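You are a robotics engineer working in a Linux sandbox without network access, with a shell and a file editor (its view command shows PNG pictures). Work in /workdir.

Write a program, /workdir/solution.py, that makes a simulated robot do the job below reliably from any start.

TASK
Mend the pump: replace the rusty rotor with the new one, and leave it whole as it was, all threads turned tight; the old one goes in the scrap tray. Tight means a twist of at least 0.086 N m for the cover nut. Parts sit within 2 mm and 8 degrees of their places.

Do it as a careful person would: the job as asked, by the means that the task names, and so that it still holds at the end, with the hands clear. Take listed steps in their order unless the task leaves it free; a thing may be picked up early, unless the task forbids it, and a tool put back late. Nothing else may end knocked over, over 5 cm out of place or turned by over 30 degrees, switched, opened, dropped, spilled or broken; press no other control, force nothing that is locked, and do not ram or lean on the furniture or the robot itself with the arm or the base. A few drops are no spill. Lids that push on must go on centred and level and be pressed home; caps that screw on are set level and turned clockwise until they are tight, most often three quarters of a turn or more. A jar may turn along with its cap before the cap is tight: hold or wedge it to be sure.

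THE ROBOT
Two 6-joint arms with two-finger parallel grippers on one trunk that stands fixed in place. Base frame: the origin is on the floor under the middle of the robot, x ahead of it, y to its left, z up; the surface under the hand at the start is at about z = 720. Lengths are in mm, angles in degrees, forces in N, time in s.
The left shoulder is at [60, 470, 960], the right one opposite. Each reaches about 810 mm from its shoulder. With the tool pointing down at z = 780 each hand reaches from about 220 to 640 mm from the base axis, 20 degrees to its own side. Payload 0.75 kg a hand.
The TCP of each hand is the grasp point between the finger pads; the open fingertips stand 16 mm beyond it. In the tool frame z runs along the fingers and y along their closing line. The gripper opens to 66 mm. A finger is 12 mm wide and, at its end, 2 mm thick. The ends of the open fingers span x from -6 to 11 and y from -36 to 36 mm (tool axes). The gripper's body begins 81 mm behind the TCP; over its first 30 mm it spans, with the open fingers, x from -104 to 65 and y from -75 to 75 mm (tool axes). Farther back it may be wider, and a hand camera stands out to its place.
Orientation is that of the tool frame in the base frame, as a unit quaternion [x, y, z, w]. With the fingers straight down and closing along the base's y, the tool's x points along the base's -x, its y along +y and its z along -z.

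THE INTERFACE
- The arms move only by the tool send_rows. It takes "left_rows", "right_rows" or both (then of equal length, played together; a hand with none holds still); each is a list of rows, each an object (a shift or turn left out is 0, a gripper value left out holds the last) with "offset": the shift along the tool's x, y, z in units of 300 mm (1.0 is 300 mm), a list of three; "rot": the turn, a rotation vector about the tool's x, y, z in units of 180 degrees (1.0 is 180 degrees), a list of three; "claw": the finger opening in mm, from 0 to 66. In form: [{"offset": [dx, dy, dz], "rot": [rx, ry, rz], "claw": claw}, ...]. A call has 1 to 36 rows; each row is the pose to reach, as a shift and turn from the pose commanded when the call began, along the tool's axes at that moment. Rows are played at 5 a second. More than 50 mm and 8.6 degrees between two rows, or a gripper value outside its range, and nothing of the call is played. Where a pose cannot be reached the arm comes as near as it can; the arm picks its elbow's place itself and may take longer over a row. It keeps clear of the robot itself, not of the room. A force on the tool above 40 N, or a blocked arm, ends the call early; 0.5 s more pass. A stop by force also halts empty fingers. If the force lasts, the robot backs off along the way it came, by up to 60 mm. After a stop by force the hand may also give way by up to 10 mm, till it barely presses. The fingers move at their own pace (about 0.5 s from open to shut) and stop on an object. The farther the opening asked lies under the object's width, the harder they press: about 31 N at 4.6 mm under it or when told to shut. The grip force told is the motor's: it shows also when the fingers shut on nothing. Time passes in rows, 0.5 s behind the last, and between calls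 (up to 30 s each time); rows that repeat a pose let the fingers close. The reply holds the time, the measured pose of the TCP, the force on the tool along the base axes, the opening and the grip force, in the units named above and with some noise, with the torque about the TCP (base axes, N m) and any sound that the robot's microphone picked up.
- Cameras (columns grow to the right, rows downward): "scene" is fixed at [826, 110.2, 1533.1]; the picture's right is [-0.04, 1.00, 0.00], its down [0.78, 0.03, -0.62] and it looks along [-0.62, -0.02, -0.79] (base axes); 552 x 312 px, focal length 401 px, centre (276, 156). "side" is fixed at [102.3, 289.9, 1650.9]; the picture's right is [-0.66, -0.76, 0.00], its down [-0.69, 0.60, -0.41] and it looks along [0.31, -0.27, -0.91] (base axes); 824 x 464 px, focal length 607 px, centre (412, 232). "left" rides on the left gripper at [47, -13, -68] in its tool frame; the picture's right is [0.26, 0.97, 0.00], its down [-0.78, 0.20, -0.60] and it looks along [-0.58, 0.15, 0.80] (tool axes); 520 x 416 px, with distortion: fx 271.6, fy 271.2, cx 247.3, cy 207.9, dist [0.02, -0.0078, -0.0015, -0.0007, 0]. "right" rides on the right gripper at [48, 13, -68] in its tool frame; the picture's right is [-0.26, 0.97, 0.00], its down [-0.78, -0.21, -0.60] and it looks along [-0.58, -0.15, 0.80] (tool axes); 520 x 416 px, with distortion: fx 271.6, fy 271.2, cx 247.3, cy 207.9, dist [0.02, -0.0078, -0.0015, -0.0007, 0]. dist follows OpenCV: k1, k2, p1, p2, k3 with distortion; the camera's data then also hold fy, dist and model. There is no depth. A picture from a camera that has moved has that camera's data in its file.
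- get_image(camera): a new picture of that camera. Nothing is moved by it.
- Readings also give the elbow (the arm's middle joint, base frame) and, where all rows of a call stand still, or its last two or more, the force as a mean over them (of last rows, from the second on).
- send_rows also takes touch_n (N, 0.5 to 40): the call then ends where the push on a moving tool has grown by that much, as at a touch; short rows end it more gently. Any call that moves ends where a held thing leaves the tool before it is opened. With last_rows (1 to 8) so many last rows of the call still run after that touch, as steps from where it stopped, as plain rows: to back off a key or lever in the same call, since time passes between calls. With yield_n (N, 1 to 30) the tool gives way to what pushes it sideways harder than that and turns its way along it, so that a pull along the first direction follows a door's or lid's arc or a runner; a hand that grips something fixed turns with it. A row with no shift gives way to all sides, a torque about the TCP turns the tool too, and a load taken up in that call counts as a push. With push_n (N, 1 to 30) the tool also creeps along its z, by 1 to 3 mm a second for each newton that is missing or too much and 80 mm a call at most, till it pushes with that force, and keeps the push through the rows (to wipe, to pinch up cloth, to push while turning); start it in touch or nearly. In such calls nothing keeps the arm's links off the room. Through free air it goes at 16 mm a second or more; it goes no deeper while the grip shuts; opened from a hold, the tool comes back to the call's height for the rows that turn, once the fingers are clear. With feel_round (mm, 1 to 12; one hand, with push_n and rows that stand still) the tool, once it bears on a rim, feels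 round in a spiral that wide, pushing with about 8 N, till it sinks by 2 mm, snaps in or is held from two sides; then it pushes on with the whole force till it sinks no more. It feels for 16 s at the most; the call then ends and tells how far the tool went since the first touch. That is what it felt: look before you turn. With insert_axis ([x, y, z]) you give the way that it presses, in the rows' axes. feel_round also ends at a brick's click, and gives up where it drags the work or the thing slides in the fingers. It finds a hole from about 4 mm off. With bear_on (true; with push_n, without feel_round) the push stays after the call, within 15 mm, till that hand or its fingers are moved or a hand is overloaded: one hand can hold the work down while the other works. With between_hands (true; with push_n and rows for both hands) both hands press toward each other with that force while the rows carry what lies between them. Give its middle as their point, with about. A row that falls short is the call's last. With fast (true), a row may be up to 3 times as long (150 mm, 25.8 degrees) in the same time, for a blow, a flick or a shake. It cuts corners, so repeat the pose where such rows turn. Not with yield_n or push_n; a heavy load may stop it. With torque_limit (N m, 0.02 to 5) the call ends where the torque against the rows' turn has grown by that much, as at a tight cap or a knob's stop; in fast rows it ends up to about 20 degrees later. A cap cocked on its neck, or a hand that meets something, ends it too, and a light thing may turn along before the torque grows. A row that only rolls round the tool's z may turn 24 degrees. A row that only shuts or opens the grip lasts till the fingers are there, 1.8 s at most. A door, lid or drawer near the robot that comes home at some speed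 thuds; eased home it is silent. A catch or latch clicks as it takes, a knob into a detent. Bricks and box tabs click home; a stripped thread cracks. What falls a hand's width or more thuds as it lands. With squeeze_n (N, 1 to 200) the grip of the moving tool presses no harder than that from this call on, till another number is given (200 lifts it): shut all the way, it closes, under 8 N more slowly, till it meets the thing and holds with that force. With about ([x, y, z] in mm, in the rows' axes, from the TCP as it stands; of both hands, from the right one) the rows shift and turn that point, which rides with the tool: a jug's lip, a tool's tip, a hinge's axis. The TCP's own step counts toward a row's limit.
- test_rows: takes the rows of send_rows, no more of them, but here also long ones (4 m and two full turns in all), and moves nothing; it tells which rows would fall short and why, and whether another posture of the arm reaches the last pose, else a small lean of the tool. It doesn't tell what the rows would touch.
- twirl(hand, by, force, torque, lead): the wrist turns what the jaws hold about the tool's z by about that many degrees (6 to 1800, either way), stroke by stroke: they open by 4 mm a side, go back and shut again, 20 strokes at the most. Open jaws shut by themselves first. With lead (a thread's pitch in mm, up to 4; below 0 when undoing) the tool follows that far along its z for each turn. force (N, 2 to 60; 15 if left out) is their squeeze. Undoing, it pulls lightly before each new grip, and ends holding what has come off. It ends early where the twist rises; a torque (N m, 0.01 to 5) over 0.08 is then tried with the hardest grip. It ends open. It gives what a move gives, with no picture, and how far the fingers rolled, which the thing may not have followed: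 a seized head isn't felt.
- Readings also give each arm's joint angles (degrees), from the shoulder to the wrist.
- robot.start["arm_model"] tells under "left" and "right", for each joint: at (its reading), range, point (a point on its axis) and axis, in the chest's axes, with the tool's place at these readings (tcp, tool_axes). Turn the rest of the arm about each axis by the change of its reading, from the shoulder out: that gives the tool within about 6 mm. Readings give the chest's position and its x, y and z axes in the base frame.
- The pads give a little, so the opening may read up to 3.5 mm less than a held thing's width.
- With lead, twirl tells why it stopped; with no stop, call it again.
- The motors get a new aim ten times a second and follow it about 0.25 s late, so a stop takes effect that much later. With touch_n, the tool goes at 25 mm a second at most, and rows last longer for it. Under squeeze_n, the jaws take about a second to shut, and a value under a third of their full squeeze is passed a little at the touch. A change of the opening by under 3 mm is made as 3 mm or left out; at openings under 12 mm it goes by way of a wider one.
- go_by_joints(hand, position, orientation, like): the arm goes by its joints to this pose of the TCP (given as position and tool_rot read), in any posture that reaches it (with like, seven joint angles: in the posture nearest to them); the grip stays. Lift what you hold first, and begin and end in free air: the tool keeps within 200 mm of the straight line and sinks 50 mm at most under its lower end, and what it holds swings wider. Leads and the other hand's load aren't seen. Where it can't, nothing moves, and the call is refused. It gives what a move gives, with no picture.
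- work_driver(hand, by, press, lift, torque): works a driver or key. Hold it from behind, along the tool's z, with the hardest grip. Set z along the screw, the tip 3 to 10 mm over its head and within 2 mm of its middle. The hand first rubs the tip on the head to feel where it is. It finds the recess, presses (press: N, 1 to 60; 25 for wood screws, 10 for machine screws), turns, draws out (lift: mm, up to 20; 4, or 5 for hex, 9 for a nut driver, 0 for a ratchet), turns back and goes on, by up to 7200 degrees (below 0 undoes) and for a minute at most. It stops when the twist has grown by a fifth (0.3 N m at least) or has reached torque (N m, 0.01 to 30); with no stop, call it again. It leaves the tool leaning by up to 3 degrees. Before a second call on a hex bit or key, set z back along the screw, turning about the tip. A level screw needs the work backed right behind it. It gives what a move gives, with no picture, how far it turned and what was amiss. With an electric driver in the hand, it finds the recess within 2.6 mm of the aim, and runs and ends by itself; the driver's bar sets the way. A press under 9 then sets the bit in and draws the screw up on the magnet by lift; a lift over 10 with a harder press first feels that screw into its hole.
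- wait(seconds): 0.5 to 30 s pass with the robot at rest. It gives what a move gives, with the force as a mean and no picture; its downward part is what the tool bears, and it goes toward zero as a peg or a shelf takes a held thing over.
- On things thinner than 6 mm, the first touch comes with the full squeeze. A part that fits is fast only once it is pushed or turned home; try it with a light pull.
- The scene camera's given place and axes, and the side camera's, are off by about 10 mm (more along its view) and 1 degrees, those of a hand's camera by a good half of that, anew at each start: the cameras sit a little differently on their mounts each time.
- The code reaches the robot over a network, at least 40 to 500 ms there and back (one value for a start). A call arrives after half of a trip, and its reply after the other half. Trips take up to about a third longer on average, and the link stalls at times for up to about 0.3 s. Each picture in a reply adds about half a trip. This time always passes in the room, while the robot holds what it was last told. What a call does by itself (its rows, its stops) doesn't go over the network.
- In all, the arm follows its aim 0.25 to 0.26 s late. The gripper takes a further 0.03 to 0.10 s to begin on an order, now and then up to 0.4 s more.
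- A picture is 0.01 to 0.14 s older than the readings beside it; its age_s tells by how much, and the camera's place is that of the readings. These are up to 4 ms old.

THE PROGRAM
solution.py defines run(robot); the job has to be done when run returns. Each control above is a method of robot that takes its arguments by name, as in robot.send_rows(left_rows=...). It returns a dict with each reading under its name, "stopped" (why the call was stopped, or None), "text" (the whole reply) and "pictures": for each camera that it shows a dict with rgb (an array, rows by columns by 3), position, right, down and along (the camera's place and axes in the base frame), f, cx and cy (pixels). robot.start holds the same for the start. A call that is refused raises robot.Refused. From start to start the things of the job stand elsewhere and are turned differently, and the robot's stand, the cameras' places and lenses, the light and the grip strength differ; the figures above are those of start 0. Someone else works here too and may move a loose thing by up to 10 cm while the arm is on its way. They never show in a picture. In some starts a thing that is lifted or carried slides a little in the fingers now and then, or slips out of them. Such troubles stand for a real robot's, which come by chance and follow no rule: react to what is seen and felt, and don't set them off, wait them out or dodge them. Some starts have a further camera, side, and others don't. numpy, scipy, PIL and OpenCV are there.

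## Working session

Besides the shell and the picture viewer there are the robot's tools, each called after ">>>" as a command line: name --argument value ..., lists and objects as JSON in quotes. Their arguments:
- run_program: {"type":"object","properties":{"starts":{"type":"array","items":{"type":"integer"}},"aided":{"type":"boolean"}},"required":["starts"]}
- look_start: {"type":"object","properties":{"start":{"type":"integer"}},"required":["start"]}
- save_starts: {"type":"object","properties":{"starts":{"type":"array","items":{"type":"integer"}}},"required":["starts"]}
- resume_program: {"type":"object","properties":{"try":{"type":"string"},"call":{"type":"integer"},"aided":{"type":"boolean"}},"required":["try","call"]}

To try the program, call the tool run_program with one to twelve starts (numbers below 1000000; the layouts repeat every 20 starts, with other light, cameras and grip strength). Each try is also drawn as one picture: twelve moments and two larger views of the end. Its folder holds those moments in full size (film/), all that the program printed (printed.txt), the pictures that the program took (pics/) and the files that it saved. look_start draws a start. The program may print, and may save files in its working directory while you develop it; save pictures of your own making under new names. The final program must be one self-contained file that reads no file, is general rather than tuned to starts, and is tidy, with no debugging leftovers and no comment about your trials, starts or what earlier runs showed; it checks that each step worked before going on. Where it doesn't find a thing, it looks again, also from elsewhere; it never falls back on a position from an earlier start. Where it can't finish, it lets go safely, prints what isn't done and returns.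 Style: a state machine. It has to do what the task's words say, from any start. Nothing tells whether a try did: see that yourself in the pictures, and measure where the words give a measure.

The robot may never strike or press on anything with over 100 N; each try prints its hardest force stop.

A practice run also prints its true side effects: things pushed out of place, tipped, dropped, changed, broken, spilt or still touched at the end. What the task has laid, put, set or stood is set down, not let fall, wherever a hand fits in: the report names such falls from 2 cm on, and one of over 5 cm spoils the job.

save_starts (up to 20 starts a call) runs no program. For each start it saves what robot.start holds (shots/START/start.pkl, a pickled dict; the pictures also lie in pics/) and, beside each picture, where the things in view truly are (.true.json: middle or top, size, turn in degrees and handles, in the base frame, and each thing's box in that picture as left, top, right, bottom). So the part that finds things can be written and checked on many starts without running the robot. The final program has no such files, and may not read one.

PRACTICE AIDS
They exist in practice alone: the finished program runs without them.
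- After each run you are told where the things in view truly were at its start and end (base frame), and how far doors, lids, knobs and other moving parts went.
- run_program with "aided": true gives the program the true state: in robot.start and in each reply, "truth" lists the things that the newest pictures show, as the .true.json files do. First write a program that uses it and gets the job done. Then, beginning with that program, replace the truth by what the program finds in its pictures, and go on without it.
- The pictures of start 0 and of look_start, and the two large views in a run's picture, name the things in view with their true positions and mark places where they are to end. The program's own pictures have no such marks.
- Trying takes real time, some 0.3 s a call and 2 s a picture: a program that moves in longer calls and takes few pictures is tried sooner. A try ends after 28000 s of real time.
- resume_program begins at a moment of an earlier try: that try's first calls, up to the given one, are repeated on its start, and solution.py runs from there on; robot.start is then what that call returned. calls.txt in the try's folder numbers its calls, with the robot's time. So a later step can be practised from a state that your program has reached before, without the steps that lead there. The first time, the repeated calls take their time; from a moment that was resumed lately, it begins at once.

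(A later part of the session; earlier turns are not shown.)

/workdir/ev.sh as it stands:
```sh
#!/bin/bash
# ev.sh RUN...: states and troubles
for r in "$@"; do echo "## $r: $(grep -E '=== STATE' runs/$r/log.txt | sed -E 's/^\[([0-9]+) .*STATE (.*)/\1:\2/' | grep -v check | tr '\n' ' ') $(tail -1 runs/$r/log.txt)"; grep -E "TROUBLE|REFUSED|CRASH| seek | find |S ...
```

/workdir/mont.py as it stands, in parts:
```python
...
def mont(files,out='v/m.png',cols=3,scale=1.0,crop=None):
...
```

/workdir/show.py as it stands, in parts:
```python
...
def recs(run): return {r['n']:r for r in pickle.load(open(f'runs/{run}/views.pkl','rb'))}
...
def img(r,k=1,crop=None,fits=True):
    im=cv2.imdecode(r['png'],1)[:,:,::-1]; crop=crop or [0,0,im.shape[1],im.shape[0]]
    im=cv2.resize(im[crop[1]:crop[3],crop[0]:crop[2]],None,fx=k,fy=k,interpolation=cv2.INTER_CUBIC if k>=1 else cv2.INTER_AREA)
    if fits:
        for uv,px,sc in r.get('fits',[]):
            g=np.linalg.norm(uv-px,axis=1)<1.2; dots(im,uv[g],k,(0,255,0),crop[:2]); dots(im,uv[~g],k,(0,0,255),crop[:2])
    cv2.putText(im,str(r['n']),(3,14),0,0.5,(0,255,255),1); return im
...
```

```bash
cd /workdir && ls runs/030_start100/pics/*.png | awk -F/ '{n=$NF+0; if(n>=315&&n<=396) printf "%s ",$NF}'; echo; cat mont.py | head -20; P=runs/030_start100/pics; python mont.py $(ls $P/31[6-9]_*.png $P/36[0-4]_*.png $P/39[3-5]_*.png | head -8) -c 3 -s 1
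```

```text
328_left.png 333_left.png 335_left.png 341_left.png 345_left.png 348_left.png 350_left.png 352_left.png 355_left.png 358_left.png 360_left.png 362_left.png 369_left.png 374_left.png 376_left.png 381_left.png 385_left.png 388_left.png 390_left.png 392_left.png 394_left.png 
import sys,cv2,numpy as np,os
def mont(files,out='v/m.png',cols=3,scale=1.0,crop=None):
    ims=[]
    for f in files:
        im=cv2.imread(f) if isinstance(f,str) else f
        if crop: im=im[crop[1]:crop[3],crop[0]:crop[2]]
        if ims: im=cv2.resize(im,(ims[0].shape[1],ims[0].shape[0]),interpolation=cv2.INTER_CUBIC if scale>=1 else cv2.INTER_AREA)
        else: im=cv2.resize(im,None,fx=scale,fy=scale,interpolation=cv2.INTER_CUBIC if scale>=1 else cv2.INTER_AREA)
        if isinstance(f,str): cv2.putText(im,os.path.basename(f)[:-4],(3,14),0,0.5,(0,255,255),1)
        ims.append(im)
    while len(ims)%cols: ims.append(np.zeros_like(ims[0]))
    cv2.imwrite(out,np.vstack([np.hstack(ims[i:i+cols]) for i in range(0,len(ims),cols)]))
if __name__=='__main__':
    import argparse
    a=argparse.ArgumentParser(); a.add_argument('f',nargs='+'); a.add_argument('-c',type=int,default=3); a.add_argument('-s',type=float,default=1); a.add_argument('-r',default=None); a.add_argument('-o',default='v/m.png')
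    a=a.parse_args(); mont(a.f,a.o,min(a.c,len(a.f)),a.s,[int(x) for x in a.r.split(',')] if a.r else None)ls: cannot access 'runs/030_start100/pics/31[6-9]_*.png': No such file or directory
```

View /workdir/v/m.png

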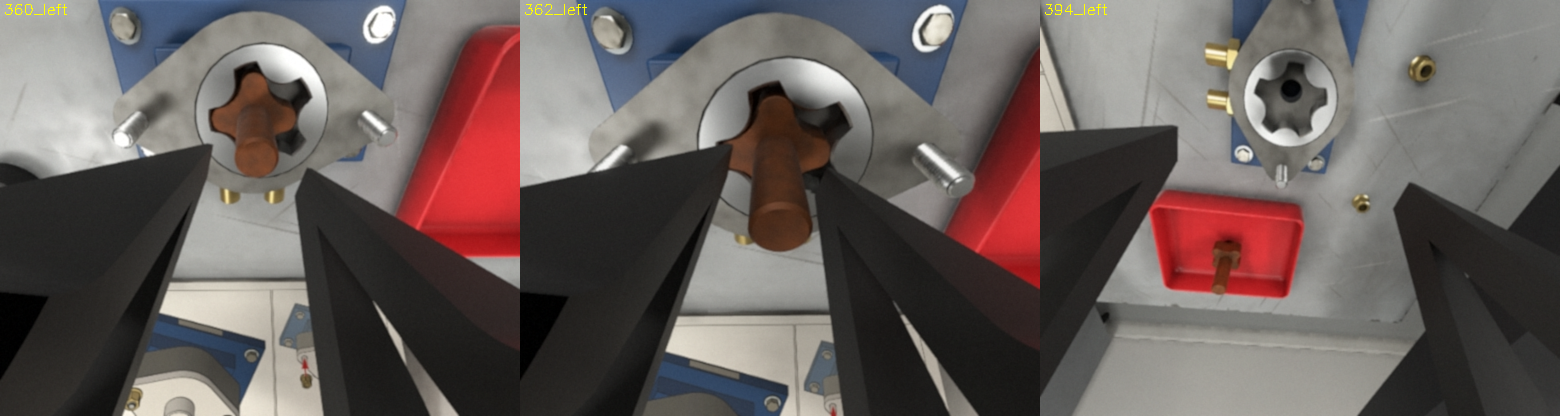

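>>> run_program --starts '[112,113,114,115,116,117,118,119,120,121,122,123]' --aided true

```text
start 112: the program ran to its end; ended at 1573 s after 831 calls; force stops 0; side effects: none; picture: runs/031_start112/film.png
truly, at the start (base frame, mm): rotor middle [546.0, -91.0, 751.0], turned 145.0 degrees; pump cover middle [420.0, -30.0, 786.0], turned -90.0 degrees; cover nut middle [420.0, 18.0, 788.0], turned -90.0 degrees; cover nut middle [420.0, -78.0, 788.0], turned -90.0 degrees; rusty rotor middle [420.0, -30.0, 781.0], turned -90.0 degrees; scrap top [460.0, 140.0, 724.0], turned -90.0 degrees; rotor rest middle [490.0, -200.0, 731.0], turned -90.0 degrees; scrap tray middle [460.0, 140.0, 735.0], turned -90.0 degrees; kitchen roll middle [670.0, 170.0, 835.0], turned 90.0 degrees; leaflet middle [684.0, -112.0, 853.0], turned -90.0 degrees
truly, at the end (base frame, mm): rotor middle [420.0, -30.0, 781.0], turned -89.0 degrees; pump cover middle [420.0, -30.0, 786.0], turned -90.0 degrees; cover nut middle [420.0, 18.0, 788.0], turned 0.0 degrees; cover nut middle [420.0, -78.0, 788.0], turned -2.0 degrees; rusty rotor middle [462.0, 143.0, 755.0], turned -46.0 degrees; scrap top [460.0, 140.0, 724.0], turned -90.0 degrees; folded blue shorts middle [379.0, -512.0, 744.0], turned -89.0 degrees; folded blue shorts middle [383.0, -508.0, 728.0], turned -91.0 degrees; rotor rest middle [488.0, -201.0, 731.0], turned -90.0 degrees; scrap tray middle [460.0, 140.0, 735.0], turned -90.0 degrees
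Setback in fit_new_rotor: the new rotor slipped out of the fingers
Setback in fit_new_rotor: the new rotor didn't stay as it was set down
A nut is turned to 0.21 N m.
A nut is turned to 0.17 N m.
The pump is mended.

start 113: the program ran to its end; ended at 1329 s after 695 calls; force stops 0; side effects: none; picture: runs/031_start113/film.png
truly, at the start (base frame, mm): rotor middle [299.0, -55.0, 751.0], turned -77.0 degrees; pump cover middle [370.0, 20.0, 786.0], turned -90.0 degrees; cover nut middle [370.0, 68.0, 788.0], turned -90.0 degrees; cover nut middle [370.0, -28.0, 788.0], turned -90.0 degrees; rusty rotor middle [370.0, 20.0, 781.0], turned -90.0 degrees; scrap top [410.0, 190.0, 724.0], turned -90.0 degrees; rotor rest middle [440.0, -150.0, 731.0], turned -90.0 degrees; leaflet middle [634.0, -62.0, 853.0], turned -90.0 degrees; scrap tray middle [410.0, 190.0, 735.0], turned -90.0 degrees; folded blue shorts middle [329.0, -462.0, 744.0], turned -89.0 degrees; folded blue shorts middle [333.0, -458.0, 728.0], turned -91.0 degrees; kitchen roll middle [620.0, 220.0, 835.0], turned 90.0 degrees
truly, at the end (base frame, mm): rotor middle [370.0, 20.0, 781.0], turned 0.0 degrees; pump cover middle [370.0, 20.0, 786.0], turned -90.0 degrees; cover nut middle [370.0, 68.0, 788.0], turned 121.0 degrees; cover nut middle [370.0, -28.0, 788.0], turned 60.0 degrees; rusty rotor middle [412.0, 195.0, 755.0], turned -136.0 degrees; scrap top [410.0, 190.0, 724.0], turned -90.0 degrees; folded blue shorts middle [329.0, -462.0, 744.0], turned -89.0 degrees; folded blue shorts middle [333.0, -458.0, 728.0], turned -91.0 degrees; scrap tray middle [410.0, 190.0, 735.0], turned -90.0 degrees; rotor rest middle [440.0, -150.0, 731.0], turned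 -90.0 degrees; kitchen roll middle [620.0, 220.0, 835.0], turned 90.0 degrees
A nut is turned to 0.19 N m.
A nut is turned to 0.17 N m.
The pump is mended.

start 114: the program ran to its end; ended at 895 s after 432 calls; force stops 1, the hardest at 40 N; side effects: none; picture: runs/031_start114/film.png
truly, at the start (base frame, mm): rotor middle [384.0, -250.0, 751.0], turned -54.0 degrees; pump cover middle [370.0, -30.0, 786.0], turned -90.0 degrees; cover nut middle [370.0, 18.0, 788.0], turned -90.0 degrees; cover nut middle [370.0, -78.0, 788.0], turned -90.0 degrees; rusty rotor middle [370.0, -30.0, 781.0], turned -90.0 degrees; scrap top [410.0, 140.0, 724.0], turned -90.0 degrees; scrap tray middle [410.0, 140.0, 735.0], turned -90.0 degrees; rotor rest middle [440.0, -200.0, 731.0], turned -90.0 degrees; kitchen roll middle [620.0, 170.0, 835.0], turned 90.0 degrees; leaflet middle [634.0, -112.0, 853.0], turned -90.0 degrees
truly, at the end (base frame, mm): rotor middle [384.0, -250.0, 751.0], turned -54.0 degrees; pump cover middle [370.0, -30.0, 786.0], turned -90.0 degrees; cover nut middle [370.0, 18.0, 788.0], turned -89.0 degrees; cover nut middle [278.0, -72.0, 725.0], turned -15.0 degrees; rusty rotor middle [370.0, -30.0, 781.0], turned -91.0 degrees; scrap top [410.0, 140.0, 724.0], turned -90.0 degrees; folded blue shorts middle [329.0, -512.0, 744.0], turned -89.0 degrees; folded blue shorts middle [333.0, -508.0, 728.0], turned -91.0 degrees; rotor rest middle [440.0, -200.0, 731.0], turned -90.0 degrees; scrap tray middle [410.0, 140.0, 735.0], turned -90.0 degrees; kitchen roll middle [620.0, 170.0, 835.0], turned 90.0 degrees
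Setback in take_nut_off: a nut isn't on its stud
Setback in take_cover_off: the right hand was stopped
Setback in take_cover_off: the right hand was stopped
Setback in take_cover_off: the cover slipped out of the fingers
Setback in take_cover_off: the right hand was stopped
Setback in take_cover_off: the right hand was stopped
Setback in take_cover_off: the fingers missed the cover
Setback in take_cover_off: the fingers missed the cover
Stopped, as the fingers missed the cover. Not done: take cover off, scrap old rotor, fit new rotor, put cover on, put nut on

start 115: the program ran to its end; ended at 1239 s after 706 calls; force stops 0; side effects: none; picture: runs/031_start115/film.png
truly, at the start (base frame, mm): rotor middle [427.0, -189.0, 751.0], turned 12.0 degrees; pump cover middle [420.0, -30.0, 786.0], turned -90.0 degrees; cover nut middle [420.0, 18.0, 788.0], turned -90.0 degrees; cover nut middle [420.0, -78.0, 788.0], turned -90.0 degrees; rusty rotor middle [420.0, -30.0, 781.0], turned -90.0 degrees; scrap top [460.0, 140.0, 724.0], turned -90.0 degrees; rotor rest middle [490.0, -200.0, 731.0], turned -90.0 degrees; scrap tray middle [460.0, 140.0, 735.0], turned -90.0 degrees; leaflet middle [684.0, -112.0, 853.0], turned -90.0 degrees; kitchen roll middle [670.0, 170.0, 835.0], turned 90.0 degrees; folded blue shorts middle [379.0, -512.0, 744.0], turned -89.0 degrees; folded blue shorts middle [384.0, -508.0, 728.0], turned -91.0 degrees
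truly, at the end (base frame, mm): rotor middle [420.0, -30.0, 781.0], turned -2.0 degrees; pump cover middle [420.0, -29.0, 786.0], turned -90.0 degrees; cover nut middle [420.0, 18.0, 788.0], turned 1.0 degrees; cover nut middle [420.0, -78.0, 788.0], turned 116.0 degrees; rusty rotor middle [464.0, 141.0, 755.0], turned -46.0 degrees; scrap top [460.0, 140.0, 724.0], turned -90.0 degrees; folded blue shorts middle [379.0, -512.0, 744.0], turned -89.0 degrees; folded blue shorts middle [384.0, -508.0, 728.0], turned -91.0 degrees; rotor rest middle [490.0, -200.0, 731.0], turned -90.0 degrees; scrap tray middle [460.0, 140.0, 735.0], turned -90.0 degrees
A nut is turned to 0.20 N m.
A nut is turned to 0.20 N m.
The pump is mended.

start 116: the program ran to its end; ended at 1417 s after 767 calls; force stops 0; side effects: none; picture: runs/031_start116/film.png
truly, at the start (base frame, mm): rotor middle [436.0, -173.0, 751.0], turned -74.0 degrees; pump cover middle [320.0, 20.0, 786.0], turned -90.0 degrees; cover nut middle [320.0, 68.0, 788.0], turned -90.0 degrees; cover nut middle [320.0, -28.0, 788.0], turned -90.0 degrees; rusty rotor middle [320.0, 20.0, 781.0], turned -90.0 degrees; scrap top [360.0, 190.0, 724.0], turned -90.0 degrees; scrap tray middle [360.0, 190.0, 735.0], turned -90.0 degrees; kitchen roll middle [570.0, 220.0, 835.0], turned 90.0 degrees; leaflet middle [584.0, -62.0, 853.0], turned -90.0 degrees; rotor rest middle [394.0, -173.0, 731.0], turned -56.0 degrees
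truly, at the end (base frame, mm): rotor middle [320.0, 20.0, 781.0], turned 179.0 degrees; pump cover middle [320.0, 20.0, 786.0], turned -90.0 degrees; cover nut middle [320.0, 68.0, 788.0], turned 60.0 degrees; cover nut middle [320.0, -28.0, 788.0], turned 0.0 degrees; rusty rotor middle [362.0, 194.0, 755.0], turned -135.0 degrees; scrap top [360.0, 190.0, 724.0], turned -90.0 degrees; folded blue shorts middle [279.0, -462.0, 744.0], turned -89.0 degrees; folded blue shorts middle [283.0, -458.0, 728.0], turned -91.0 degrees; scrap tray middle [360.0, 190.0, 735.0], turned -90.0 degrees; kitchen roll middle [570.0, 220.0, 835.0], turned 90.0 degrees; rotor rest middle [394.0, -173.0, 731.0], turned -56.0 degrees; wooden stool middle [698.0, -508.0, 930.0], turned 90.0 degrees
Setback in fit_new_rotor: the new rotor is no longer where it was
Setback in fit_new_rotor: the new rotor is no longer where it was
A nut is turned to 0.23 N m.
A nut is turned to 0.18 N m.
The pump is mended.

start 117: the program ran to its end; ended at 1188 s after 776 calls; force stops 0; side effects: none; picture: runs/031_start117/film.png
truly, at the start (base frame, mm): rotor middle [334.0, -123.0, 751.0], turned -34.0 degrees; pump cover middle [370.0, 20.0, 786.0], turned -90.0 degrees; cover nut middle [370.0, 68.0, 788.0], turned -90.0 degrees; cover nut middle [370.0, -28.0, 788.0], turned -90.0 degrees; rusty rotor middle [370.0, 20.0, 781.0], turned -90.0 degrees; scrap top [410.0, 190.0, 724.0], turned -90.0 degrees; scrap tray middle [410.0, 190.0, 735.0], turned -90.0 degrees; kitchen roll middle [620.0, 220.0, 835.0], turned 90.0 degrees; rotor rest middle [440.0, -150.0, 731.0], turned -90.0 degrees; leaflet middle [634.0, -62.0, 853.0], turned -90.0 degrees
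truly, at the end (base frame, mm): rotor middle [370.0, 20.0, 781.0], turned 89.0 degrees; pump cover middle [370.0, 20.0, 786.0], turned -90.0 degrees; cover nut middle [370.0, 68.0, 788.0], turned 120.0 degrees; cover nut middle [370.0, -28.0, 788.0], turned 119.0 degrees; rusty rotor middle [411.0, 195.0, 755.0], turned -136.0 degrees; scrap top [410.0, 190.0, 724.0], turned -90.0 degrees; folded blue shorts middle [329.0, -462.0, 744.0], turned -89.0 degrees; folded blue shorts middle [334.0, -458.0, 728.0], turned -91.0 degrees; scrap tray middle [410.0, 190.0, 735.0], turned -90.0 degrees; kitchen roll middle [620.0, 220.0, 835.0], turned 90.0 degrees; rotor rest middle [440.0, -150.0, 731.0], turned -90.0 degrees
Setback in put_cover_on: the cover doesn't go into its place
A nut is turned to 0.21 N m.
A nut is turned to 0.19 N m.
The pump is mended.

start 118: the program ran to its end; ended at 1213 s after 713 calls; force stops 0; side effects: none; picture: runs/031_start118/film.png
truly, at the start (base frame, mm): rotor middle [363.0, -145.0, 751.0], turned 38.0 degrees; pump cover middle [370.0, -30.0, 786.0], turned -90.0 degrees; cover nut middle [370.0, 18.0, 788.0], turned -90.0 degrees; cover nut middle [370.0, -78.0, 788.0], turned -90.0 degrees; rusty rotor middle [370.0, -30.0, 781.0], turned -90.0 degrees; scrap top [410.0, 140.0, 724.0], turned -90.0 degrees; scrap tray middle [410.0, 140.0, 735.0], turned -90.0 degrees; rotor rest middle [440.0, -200.0, 731.0], turned -90.0 degrees; kitchen roll middle [620.0, 170.0, 835.0], turned 90.0 degrees; leaflet middle [634.0, -112.0, 853.0], turned -90.0 degrees; folded blue shorts middle [329.0, -512.0, 744.0], turned -89.0 degrees
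truly, at the end (base frame, mm): rotor middle [370.0, -30.0, 781.0], turned 1.0 degrees; pump cover middle [370.0, -30.0, 786.0], turned -90.0 degrees; cover nut middle [370.0, 18.0, 788.0], turned 2.0 degrees; cover nut middle [370.0, -78.0, 788.0], turned 119.0 degrees; rusty rotor middle [411.0, 145.0, 755.0], turned 45.0 degrees; scrap top [410.0, 140.0, 724.0], turned -90.0 degrees; folded blue shorts middle [329.0, -512.0, 744.0], turned -89.0 degrees; folded blue shorts middle [333.0, -508.0, 728.0], turned -91.0 degrees; rotor rest middle [440.0, -200.0, 731.0], turned -90.0 degrees; scrap tray middle [410.0, 140.0, 735.0], turned -90.0 degrees; kitchen roll middle [620.0, 170.0, 835.0], turned 90.0 degrees
A nut is turned to 0.18 N m.
A nut is turned to 0.21 N m.
The pump is mended.

start 119: the program ran to its end; ended at 1185 s after 679 calls; force stops 0; side effects: none; picture: runs/031_start119/film.png
truly, at the start (base frame, mm): rotor middle [417.0, -161.0, 751.0], turned -148.0 degrees; pump cover middle [420.0, 70.0, 786.0], turned -90.0 degrees; cover nut middle [420.0, 118.0, 788.0], turned -90.0 degrees; cover nut middle [420.0, 22.0, 788.0], turned -90.0 degrees; rusty rotor middle [420.0, 70.0, 781.0], turned -90.0 degrees; scrap top [460.0, 240.0, 724.0], turned -90.0 degrees; rotor rest middle [490.0, -100.0, 731.0], turned -90.0 degrees; scrap tray middle [460.0, 240.0, 735.0], turned -90.0 degrees; kitchen roll middle [670.0, 270.0, 835.0], turned 90.0 degrees; folded blue shorts middle [379.0, -412.0, 744.0], turned -89.0 degrees; folded blue shorts middle [383.0, -408.0, 728.0], turned -91.0 degrees; leaflet middle [684.0, -12.0, 853.0], turned -90.0 degrees
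truly, at the end (base frame, mm): rotor middle [420.0, 70.0, 781.0], turned -90.0 degrees; pump cover middle [420.0, 71.0, 786.0], turned -90.0 degrees; cover nut middle [420.0, 118.0, 788.0], turned 119.0 degrees; cover nut middle [420.0, 22.0, 788.0], turned 180.0 degrees; rusty rotor middle [463.0, 244.0, 755.0], turned -136.0 degrees; scrap top [460.0, 240.0, 724.0], turned -90.0 degrees; folded blue shorts middle [379.0, -412.0, 744.0], turned -89.0 degrees; folded blue shorts middle [383.0, -408.0, 728.0], turned -91.0 degrees; scrap tray middle [460.0, 240.0, 735.0], turned -90.0 degrees; kitchen roll middle [670.0, 270.0, 835.0], turned 90.0 degrees
A nut is turned to 0.21 N m.
A nut is turned to 0.18 N m.
The pump is mended.

start 120: the program ran to its end; ended at 2358 s after 1141 calls; force stops 0; side effects: none; picture: runs/031_start120/film.png
truly, at the start (base frame, mm): rotor middle [467.0, -18.0, 751.0], turned -99.0 degrees; pump cover middle [370.0, 70.0, 786.0], turned -90.0 degrees; cover nut middle [370.0, 118.0, 788.0], turned -90.0 degrees; cover nut middle [370.0, 22.0, 788.0], turned -90.0 degrees; rusty rotor middle [370.0, 70.0, 781.0], turned -90.0 degrees; scrap top [410.0, 240.0, 724.0], turned -90.0 degrees; rotor rest middle [440.0, -100.0, 731.0], turned -90.0 degrees; scrap tray middle [410.0, 240.0, 735.0], turned -90.0 degrees; kitchen roll middle [620.0, 270.0, 835.0], turned 90.0 degrees; leaflet middle [634.0, -12.0, 853.0], turned -90.0 degrees; folded blue shorts middle [329.0, -412.0, 744.0], turned -89.0 degrees; folded blue shorts middle [333.0, -408.0, 728.0], turned -91.0 degrees
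truly, at the end (base frame, mm): rotor middle [370.0, 70.0, 781.0], turned -77.0 degrees; pump cover middle [370.0, 70.0, 786.0], turned -90.0 degrees; cover nut middle [370.0, 118.0, 788.0], turned 119.0 degrees; cover nut middle [370.0, 22.0, 788.0], turned 120.0 degrees; rusty rotor middle [411.0, 245.0, 755.0], turned -136.0 degrees; scrap top [410.0, 241.0, 724.0], turned -90.0 degrees; folded blue shorts middle [329.0, -412.0, 744.0], turned -89.0 degrees; folded blue shorts middle [333.0, -408.0, 728.0], turned -91.0 degrees; scrap tray middle [410.0, 241.0, 735.0], turned -90.0 degrees; kitchen roll middle [620.0, 270.0, 835.0], turned 90.0 degrees; rotor rest middle [440.0, -100.0, 731.0], turned -90.0 degrees
Setback in fit_new_rotor: the new rotor doesn't sit right
Setback in put_cover_on: the cover doesn't go into its place
Setback in recover: the left hand was stopped
Setback in put_cover_on: the cover doesn't go into its place
Setback in check: the cover slipped out of the fingers
Setback in turn_over: the fingers missed the cover
Setback in turn_over: the cover is no longer where it was
Setback in turn_over: the fingers missed the cover
Setback in turn_over: the fingers missed the cover
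A nut is turned to 0.18 N m.
A nut is turned to 0.20 N m.
The pump is mended.

start 121: the program ran to its end; ended at 1136 s after 690 calls; force stops 0; side effects: none; picture: runs/031_start121/film.png
truly, at the start (base frame, mm): rotor middle [383.0, -211.0, 751.0], turned 112.0 degrees; pump cover middle [320.0, 20.0, 786.0], turned -90.0 degrees; cover nut middle [320.0, 68.0, 788.0], turned -90.0 degrees; cover nut middle [320.0, -28.0, 788.0], turned -90.0 degrees; rusty rotor middle [320.0, 20.0, 781.0], turned -90.0 degrees; scrap top [360.0, 190.0, 724.0], turned -90.0 degrees; kitchen roll middle [570.0, 220.0, 835.0], turned 90.0 degrees; scrap tray middle [360.0, 190.0, 735.0], turned -90.0 degrees; rotor rest middle [426.0, -181.0, 731.0], turned -129.0 degrees; leaflet middle [584.0, -62.0, 853.0], turned -90.0 degrees; oil can middle [770.0, 220.0, 813.0], turned 160.0 degrees; folded blue shorts middle [279.0, -462.0, 744.0], turned -89.0 degrees
truly, at the end (base frame, mm): rotor middle [320.0, 20.0, 781.0], turned 90.0 degrees; pump cover middle [320.0, 20.0, 786.0], turned -90.0 degrees; cover nut middle [320.0, 68.0, 788.0], turned 61.0 degrees; cover nut middle [320.0, -28.0, 788.0], turned -180.0 degrees; rusty rotor middle [363.0, 194.0, 755.0], turned -136.0 degrees; scrap top [360.0, 190.0, 724.0], turned -90.0 degrees; folded blue shorts middle [279.0, -462.0, 744.0], turned -89.0 degrees; folded blue shorts middle [284.0, -458.0, 728.0], turned -91.0 degrees; scrap tray middle [360.0, 190.0, 735.0], turned -90.0 degrees; kitchen roll middle [570.0, 220.0, 835.0], turned 90.0 degrees; rotor rest middle [426.0, -181.0, 731.0], turned -129.0 degrees
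A nut is turned to 0.23 N m.
A nut is turned to 0.17 N m.
The pump is mended.

start 122: the program ran to its end; ended at 1150 s after 700 calls; force stops 0; side effects: none; picture: runs/031_start122/film.png
truly, at the start (base frame, mm): rotor middle [328.0, -212.0, 751.0], turned 35.0 degrees; pump cover middle [370.0, 20.0, 786.0], turned -90.0 degrees; cover nut middle [370.0, 68.0, 788.0], turned -90.0 degrees; cover nut middle [370.0, -28.0, 788.0], turned -90.0 degrees; rusty rotor middle [370.0, 20.0, 781.0], turned -90.0 degrees; scrap top [410.0, 190.0, 724.0], turned -90.0 degrees; rotor rest middle [318.0, -171.0, 731.0], turned -115.0 degrees; leaflet middle [634.0, -62.0, 853.0], turned -90.0 degrees; scrap tray middle [410.0, 190.0, 735.0], turned -90.0 degrees; kitchen roll middle [620.0, 220.0, 835.0], turned 90.0 degrees; folded blue shorts middle [329.0, -462.0, 744.0], turned -89.0 degrees; folded blue shorts middle [334.0, -458.0, 728.0], turned -91.0 degrees
truly, at the end (base frame, mm): rotor middle [370.0, 20.0, 781.0], turned 180.0 degrees; pump cover middle [370.0, 20.0, 786.0], turned -90.0 degrees; cover nut middle [370.0, 68.0, 788.0], turned 119.0 degrees; cover nut middle [370.0, -28.0, 788.0], turned 119.0 degrees; rusty rotor middle [412.0, 195.0, 755.0], turned -136.0 degrees; scrap top [410.0, 190.0, 724.0], turned -90.0 degrees; folded blue shorts middle [329.0, -462.0, 744.0], turned -89.0 degrees; folded blue shorts middle [334.0, -458.0, 728.0], turned -91.0 degrees; rotor rest middle [318.0, -171.0, 731.0], turned -115.0 degrees; scrap tray middle [410.0, 190.0, 735.0], turned -90.0 degrees; kitchen roll middle [620.0, 220.0, 835.0], turned 90.0 degrees
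A nut is turned to 0.27 N m.
A nut is turned to 0.21 N m.
The pump is mended.

start 123: the program ran to its end; ended at 1232 s after 706 calls; force stops 0; side effects: none; picture: runs/031_start123/film.png
truly, at the start (base frame, mm): rotor middle [425.0, -210.0, 751.0], turned 125.0 degrees; pump cover middle [420.0, 20.0, 786.0], turned -90.0 degrees; cover nut middle [420.0, 68.0, 788.0], turned -90.0 degrees; cover nut middle [420.0, -28.0, 788.0], turned -90.0 degrees; rusty rotor middle [420.0, 20.0, 781.0], turned -90.0 degrees; scrap top [460.0, 190.0, 724.0], turned -90.0 degrees; scrap tray middle [460.0, 190.0, 735.0], turned -90.0 degrees; kitchen roll middle [670.0, 220.0, 835.0], turned 90.0 degrees; rotor rest middle [490.0, -150.0, 731.0], turned -90.0 degrees; leaflet middle [684.0, -62.0, 853.0], turned -90.0 degrees; folded blue shorts middle [379.0, -462.0, 744.0], turned -89.0 degrees; folded blue shorts middle [383.0, -458.0, 728.0], turned -91.0 degrees
truly, at the end (base frame, mm): rotor middle [420.0, 20.0, 781.0], turned -178.0 degrees; pump cover middle [420.0, 20.0, 786.0], turned -90.0 degrees; cover nut middle [420.0, 68.0, 788.0], turned -120.0 degrees; cover nut middle [420.0, -28.0, 788.0], turned 58.0 degrees; rusty rotor middle [461.0, 194.0, 755.0], turned 46.0 degrees; scrap top [460.0, 190.0, 724.0], turned -90.0 degrees; folded blue shorts middle [379.0, -462.0, 744.0], turned -89.0 degrees; folded blue shorts middle [383.0, -458.0, 728.0], turned -91.0 degrees; scrap tray middle [460.0, 190.0, 735.0], turned -90.0 degrees; rotor rest middle [490.0, -150.0, 731.0], turned -90.0 degrees; kitchen roll middle [670.0, 220.0, 835.0], turned 90.0 degrees
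A nut is turned to 0.22 N m.
A nut is turned to 0.22 N m.
The pump is mended.
```

```bash
cd /workdir; ./ev.sh 031_start114 | cut -c1-300 | head -20; cat lg.sh; cat show.py | head -30
```

```text
## 031_start114: 0:survey 53:take_nut_off 57:recover 113:take_nut_off 217:take_cover_off 234:recover 247:take_cover_off 262:recover 275:take_cover_off 289:recover 307:take_cover_off 323:recover 336:take_cover_off 354:recover 367:take_cover_off 397:recover 407:take_cover_off 429:finish  [432 895s] EN
[45 75s] find Job scrap tray  upright=True -> True
[45 75s] find Job new rotor  upright=True -> True
[57 113s] grip_nut Job nut 1 TROUBLE a nut isn't on its stud
[67 125s] find Job nut  -> False
[75 160s] find Job nut  -> False
[86 209s] find Job nut  -> False
[97 258s] find Job nut  -> False
[105 297s] find Job nut  -> False
[113 337s] find Job nut  -> False
[113 337s] seek Job nut  -> []
[234 566s] SAYS stopped in row 5 (right hand): the arm was blocked; the commanded pose is now the measured one
[234 566s] correct right <2.2 0.0 93.7 yaw -0 lean 0.1 0.0 v> TROUBLE the right hand was stopped
[262 609s] SAYS stopped in row 5 (right hand): the force on the tool passed its limit at 40 N (the readings are from after the stop); the commanded pose is now the measured one
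[262 609s] correct right <-0.7 0.0 96.0 yaw 0 lean 0.5 0.3 v> TROUBLE the right hand was stopped
[289 650s] correct right <-2.1 -0.1 97.2 yaw 1 lean 0.7 0.7 v> TROUBLE the cover slipped out of the fingers
[299 664s] find Job cover  -> True
[307 702s] find Job cover  25 -> True
[307 702s] seek Job cover  -> 
[323 735s] SAYS stopped in row 4 (right hand): the arm was blocked; the commanded pose is now the measured one
#!/bin/bash
# lg.sh RUN [from] [to] [extra grep -v pattern]: compact log
awk -v a=${2:-0} -v b=${3:-99999} '{n=substr($1,2)+0} /^\[/{p=(n>=a&&n<=b)} p' runs/$1/log.txt | grep -v -E "${4:-XXXX}" | sed -E -e 's/ lean -?0.0 -?0.0//g' -e 's/  +/ /g' -e 's/\[ /[/g' -e 's/send_rows //' -e 's/-> (None|True) //' -e 's/ Job//' | cut -c1-${W:-200}
"""show.py RUN n1 n2 ... [-s scale] [-c cols] [-r crop] [-n nofits] : views by call number, with fit overlays"""
import pickle,cv2,numpy as np,sys
from mont import mont
def recs(run): return {r['n']:r for r in pickle.load(open(f'runs/{run}/views.pkl','rb'))}
def load(r):
    from sol import View
    v=View(dict(r['pic'],rgb=cv2.imdecode(r['png'],1))); v.n=r['n']; v.rgb=cv2.imdecode(r['png'],1)
    for k in('camera','tool','lens','opening'):
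        if k in r: setattr(v,k,r[k])
    v.maps['free']=np.unpackbits(r['free']).reshape(v.maps['free'].shape).astype(np.float32); return v
def dots(im,uv,k,col,off=(0,0)):
    for u in np.clip(uv,-2000,2000): cv2.circle(im,tuple(np.round(((u-off+.5)*k-.5)*16).astype(int)),14,col,-1,cv2.LINE_AA,4)
def img(r,k=1,crop=None,fits=True):
    im=cv2.imdecode(r['png'],1)[:,:,::-1]; crop=crop or [0,0,im.shape[1],im.shape[0]]
    im=cv2.resize(im[crop[1]:crop[3],crop[0]:crop[2]],None,fx=k,fy=k,interpolation=cv2.INTER_CUBIC if k>=1 else cv2.INTER_AREA)
    if fits:
        for uv,px,sc in r.get('fits',[]):
            g=np.linalg.norm(uv-px,axis=1)<1.2; dots(im,uv[g],k,(0,255,0),crop[:2]); dots(im,uv[~g],k,(0,0,255),crop[:2])
    cv2.putText(im,str(r['n']),(3,14),0,0.5,(0,255,255),1); return im
if __name__=='__main__':
    import argparse
    a=argparse.ArgumentParser(); a.add_argument('run'); a.add_argument('ns',nargs='*'); a.add_argument('-c',type=int,default=3); a.add_argument('-s',type=float,default=1); a.add_argument('-r'); a.add_argument('-n',action='store_true'); a=a.parse_args()
    R=recs(a.run); ns=[]
    for n in a.ns: ns+=[m for m in R if int(n.split(':')[0])<=m<=int(n.split(':')[-1])]
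    if not ns: print(list(R))
    else: mont([img(R[n],a.s,[int(x) for x in a.r.split(',')] if a.r else None,not a.n) for n in ns],cols=min(a.c,len(ns)))
```

```bash
cd /workdir; ./lg.sh 031_start114 0 57 '\] +\. |travel|roll |look_round' | cut -c1-190 | head -90
```

```text
[0 0s] === STATE survey
[0 0s] find_pump [view0 view0 view0 view0] 720 -> <372.3 -33.1 720.0 yaw 0>
[2 9s] move left <-72.3 433.1 290.0 yaw 0 v> 20 66 at <-71.7 431.0 291.4 yaw 0 lean 0.2 0.3 v> press -1.77
[2 9s] park left -> None
[4 14s] move right <-15.0 -55.0 165.0 yaw 0 v> 20 None at <-15.2 -55.7 164.5 yaw 0 lean 0.3 0.4 v> press -0.27
[6 15s] TRUTH rotor [14. -220. 31.] y-54.0 t0; pump cover [0. 0. 66.] y-90.0 t0; cover nut [0. 48. 68.] y-90.0 t0; cover nut [0. -48. 68.] y-90.0 t0; rusty rotor [0. 0. 61.] y-90.0 t0
[10 19s] fit [view6 view8 view10] 381 0.92 
[11 19s] fit [view11] 81 0.30 [1.22 -2.92 2.85 1.21 1.98 -1.63]
[11 19s] fit [view11] 254 0.97 [4.16 -10.88 0.91 -0.68 2.85 -1.77]
[11 19s] fit [view11] 254 0.97 [4.17 -10.88 0.91 -0.68 2.85 -1.76]
[11 19s] fit [view11] 255 0.97 [4.16 -10.88 0.91 -0.69 2.85 -1.77]
[11 19s] fit [view11] 252 0.96 [4.16 -10.88 0.91 -0.69 2.84 -1.77]
[11 19s] fit [view11] 252 0.96 [4.16 -10.88 0.91 -0.69 2.84 -1.77]
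[12 24s] move right <-10.0 -50.0 150.0 yaw 80 v> at <-10.3 -50.9 150.2 yaw 80 lean 0.2 0.3 v> press -0.05
[13 24s] fit [view13] 290 0.96 [-0.61 0.37 0.36 -0.11 -0.3 -0.07]
[13 24s] fit [view13] 292 0.97 [-0.61 0.37 0.36 -0.11 -0.31 -0.07]
[13 24s] fit [view13] 292 0.97 [-0.61 0.37 0.36 -0.11 -0.3 -0.07]
[14 28s] move right <-15.0 -50.0 135.0 yaw 0 v> at <-14.6 -49.7 134.0 yaw 0 lean -0.0 0.1 v> press -0.20
[15 28s] fit [view15] 270 0.97 [0.27 -0.24 -0.14 0.03 0.14 0. ]
[15 28s] fit [view15] 270 0.97 [0.27 -0.24 -0.13 0.02 0.14 0. ]
[15 28s] fit [view15] 272 0.98 [0.27 -0.24 -0.13 0.02 0.14 0. ]
[16 32s] move right <-30.0 -150.0 200.0 yaw -88 v> 20 66 at <-29.1 -148.1 202.2 yaw -88 lean -0.3 -0.1 v> press -2.03
[17 32s] fit [view17] 0 0.00 [0. 0. 0. 0. 0. 0.]
[19 35s] fit [view19] 239 0.92 [-0.45 0.25 0.66 -0.05 0.04 -0.02]
[21 37s] fit [view21] 295 0.97 [-0.46 -0.02 0.27 -0.01 0.15 -0. ]
[23 39s] fit [view23] 257 0.93 [-0.11 -0.24 0.03 -0.15 0.16 -0.01]
[25 45s] move right <-72.3 -366.9 290.0 yaw 0 v> 20 66 at <-71.7 -365.9 292.4 yaw 0 lean -0.4 -0.1 v> press -1.38
[25 45s] park right -> None
[26 50s] move left <-15.0 55.0 165.0 yaw 0 v> 20 None at <-14.0 56.0 164.6 yaw -0 lean -0.1 0.0 v> press 0.12
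[32 55s] fit [view28 view30 view32] 414 1.00 
[33 55s] fit [view33] 46 0.20 [-0.71 -0.49 1.91 0.89 -2.08 -3.09]
[33 55s] fit [view33] 140 0.77 [7.15 7.99 -1.58 3.59 -2.84 -4.98]
[33 55s] fit [view33] 140 0.77 [7.14 8.01 -1.57 3.59 -2.84 -4.98]
[33 55s] fit [view33] 140 0.77 [7.15 8. -1.57 3.59 -2.84 -4.98]
[33 55s] fit [view33] 140 0.77 [7.15 8.01 -1.57 3.58 -2.84 -4.98]
[33 55s] fit [view33] 140 0.77 [7.15 8. -1.57 3.59 -2.84 -4.98]
[34 60s] move left <-10.0 50.0 150.0 yaw -80 v> at <-10.5 50.0 150.9 yaw -80 lean 0.1 -0.0 v> press 0.06
[35 60s] fit [view35] 208 0.77 [0.82 -0.82 0.45 0.06 0.06 0.05]
[35 60s] fit [view35] 209 0.77 [0.82 -0.83 0.45 0.06 0.06 0.05]
[35 60s] fit [view35] 209 0.77 [0.82 -0.83 0.45 0.06 0.06 0.05]
[36 64s] move left <-15.0 50.0 135.0 yaw 0 v> at <-14.9 50.0 134.2 yaw -0 lean 0.1 0.1 v> press -0.12
[37 64s] fit [view37] 167 0.74 [-0.16 -0.09 -0.22 -0. 0.06 -0.18]
[37 64s] fit [view37] 165 0.73 [-0.15 -0.1 -0.22 -0. 0.06 -0.18]
[37 64s] fit [view37] 165 0.73 [-0.15 -0.1 -0.22 -0. 0.06 -0.18]
[38 68s] move left <-30.0 150.0 200.0 yaw 80 v> 20 66 at <-30.3 150.3 199.6 yaw 80 lean 0.0 -0.1 v> press -2.17
[39 68s] fit [view39] 0 0.00 [0. 0. 0. 0. 0. 0.]
[41 70s] fit [view41] 111 0.72 [-0.9 -0.55 0.53 -0.06 0.07 -0.04]
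[43 73s] fit [view43] 182 0.60 [0.92 0.63 -0.6 0.36 -0.05 0.05]
[45 75s] fit [view45] 77 0.43 [-0.08 -0.49 0.1 0.08 0.08 0.1 ]
[45 75s] posefit [view45] 541 0.69 <39.9 169.2 -0.1 yaw 0> scrap tray [0.12 -0.08 -0.09 -0.02 0.03 -0.2 ]
[45 75s] posefit [view45] 552 0.70 <40.4 169.8 -1.7 yaw -0 lean -0.3 0.4> scrap tray [0.54 0.56 -1.66 -0.4 -0.37 -0.28]
[45 75s] posefit [view45] 533 0.68 <39.8 169.2 -0.1 yaw 0> scrap tray [0.59 -0.22 -0.09 -0.02 0.03 -0.8 ]
[45 75s] posefit [view45] 546 0.69 <40.4 169.8 -1.8 yaw -0 lean -0.3 0.4> scrap tray [0.61 0.61 -1.69 -0.39 -0.37 -0.29]
[45 75s] posefit [view45] 518 0.66 <40.0 169.2 -0.1 yaw -180> scrap tray [-0.55 2.26 -0.1 -0.03 0.04 1.57]
[45 75s] posefit [view45] 567 0.72 <40.4 169.8 -1.7 yaw 180 lean -0.3 0.4> scrap tray [0.44 0.62 -1.64 -0.38 -0.36 -0.22]
[45 75s] posefit [view45] 550 0.70 <40.4 169.8 -1.8 yaw -0 lean -0.3 0.4> scrap tray [0.7 -2.01 -1.71 -0.4 -0.33 -1.01]
[45 75s] posefit [view45] 414 0.52 <39.7 171.7 -0.0 yaw -180> scrap tray [1.9 -4.58 -0.04 -0.04 0.04 0.52]
[45 75s] posefit [view45] 553 0.71 <40.4 169.8 -1.8 yaw 180 lean -0.3 0.4> scrap tray [0.69 -1.94 -1.72 -0.37 -0.37 -0.15]
[45 75s] find scrap tray [view13 view15 view17 view19 view21 view23] upright=True -> True
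[45 75s] posefit [view45] 765 0.59 <14.2 -220.8 -0.1 yaw 37> new rotor [0.15 -0.05 -0.06 -0. 0.02 -1.34]
[45 75s] posefit [view45] 772 0.60 <14.0 -221.1 -0.9 yaw 37 lean 0.5 0.0> new rotor [-0.15 -0.28 -0.82 -0.02 0.52 -0.65]
[45 75s] posefit [view45] 756 0.58 <14.2 -220.8 -0.1 yaw 37> new rotor [0.09 -0.23 -0.06 -0.01 0.03 -0.31]
[45 75s] posefit [view45] 772 0.60 <14.0 -221.1 -0.9 yaw 37 lean 0.5 0.0> new rotor [-0.16 -0.25 -0.83 -0.01 0.51 -0.38]
[45 75s] posefit [view45] 769 0.59 <14.3 -220.9 -0.1 yaw 37> new rotor [-0.48 -0.5 -0.06 -0. 0.03 3.05]
[45 75s] posefit [view45] 771 0.60 <14.0 -221.1 -0.9 yaw 37 lean 0.5 0.0> new rotor [-0.22 -0.2 -0.83 -0.01 0.51 -0.04]
[45 75s] posefit [view45] 735 0.57 <14.2 -220.8 -0.1 yaw 38> new rotor [0.01 -0.2 -0.06 -0.01 0.03 -3.85]
[45 75s] posefit [view45] 770 0.59 <14.0 -221.1 -0.9 yaw 37 lean 0.5 0.0> new rotor [-0.12 -0.31 -0.83 -0.02 0.52 -1.02]
[45 75s] posefit [view45] 775 0.60 <14.0 -221.1 -0.9 yaw 36 lean 0.6 0.1> new rotor [-0.39 -0.3 -0.84 0.01 0.6 17.77]
[45 75s] posefit [view45] 753 0.58 <14.1 -221.1 -0.8 yaw 38 lean 0.5 0.0> new rotor [-0.32 0.06 -0.84 -0.07 0.44 -13.96]
[45 75s] find new rotor [view13 view15 view17 view19 view21 view23] upright=True -> True
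[45 75s] survey -> check
[45 75s] === STATE check
[46 98s] move left <-5.3 8.5 170.0 yaw 163 v> 20 66 at <-5.1 9.3 169.6 yaw 163 lean 0.1 -0.1 v> press 0.02
[47 98s] fit [view47] 156 0.78 [-0.49 -1.35 1.2 0.11 0.13 0.1 ]
[49 101s] fit [view49] 148 0.86 [0.24 0.39 -0.85 0.15 0.12 -0.06]
[51 103s] fit [view51] 281 0.94 [0.18 -0.11 0.07 0.24 0.21 -0.19]
[53 105s] fit [view53] 134 0.89 [-0.2 -0.03 -0.1 0.09 0.16 0.03]
[53 105s] posefit [view53] 218 0.92 <40.4 169.0 -2.0 yaw 0 lean -0.6 0.6> scrap tray [0.55 -0.25 -1.86 -0.57 -0.67 -0.11]
[53 105s] is_gone scrap tray [view47 view49 view51 view53] -> False
[53 105s] posefit [view53] 174 0.78 <14.9 -221.8 1.0 yaw 38 lean -0.6 -0.5> new rotor [0.69 -0.91 1.11 0.55 -0.62 0.91]
[53 105s] is_gone new rotor [view47 view49 view51 view53] -> False
[53 105s] check -> take_nut_off
[53 105s] === STATE take_nut_off
[53 105s] route Room [right left] cover [[<-111.0 3.0 0.0 yaw 0> 2.32] [<-111.0 -51.0 0.0 yaw 0> 2.43] [<-111.0 57.0 0.0 yaw 0> 2.46] [<-102.0 -123.0 0.0 yaw 0> 2.55] [<-102.0 111.0 0.0 yaw 
[53 105s] route Room [right left] nut [[<0.0 48.1 62.0 yaw 0> 0]] True -> [left <0.8 0.0 19.6 yaw 0 v> <0.0 48.1 62.0 yaw 0> True]
[55 112s] move left <-0.8 48.1 119.2 yaw -180 v> 20 None at <-0.7 47.4 117.8 yaw 180 lean -0.0 -0.1 v> press -2.75
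[56 113s] move left <-0.8 48.1 109.6 yaw -180 v> 20 32.20 at <0.4 48.0 111.9 yaw -180 lean -0.1 0.2 v> press 0.16
[57 113s] fit [view57] 100 0.48 [1.53 -1.16 -0.21 -0.17 -0.15 0. ]
[57 113s] posefit [view57] 58 0.28 <-0.1 48.2 62.4 yaw 1> nut [-0.06 0.11 0.38 -0. -0. 1.46]
[57 113s] sight nut [view57] [0.20 0.20 1.00 0.10 0.10 5] [4 3 2 2] guesses=[<0.0 48.1 62.0 yaw -30> <0.0 48.1 62.0 yaw -20> <0.0 48.1 62.0 yaw -10> <0.0 48.1 62.0 yaw 0> <0.0 48.1 62.0 yaw 
```

```bash
cd /workdir && python show.py 031_start114 47:61 -c 3 -s 1
```

```text
(no output)
```

View /workdir/v/m.png

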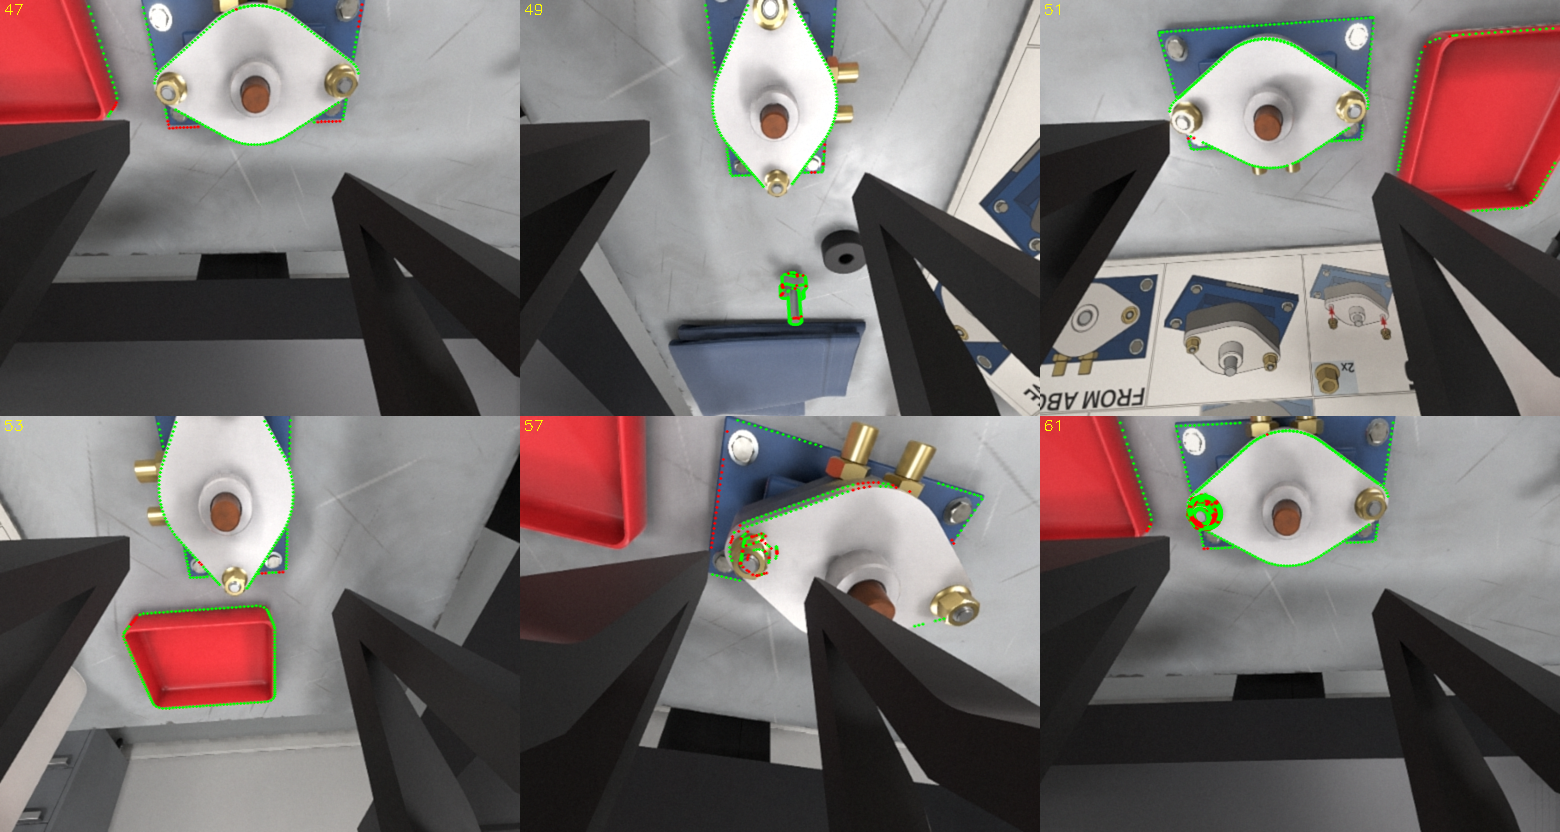

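```bash
cd /workdir && python - <<'E'
from show import *
R=recs('031_start114')
for n in (33,35,37):
    R[n]['fits']=R[n]['fits'][1:2]
mont([img(R[n],1.5) for n in (33,35,37,32)],cols=2)
E
```

```text
(no output)
```

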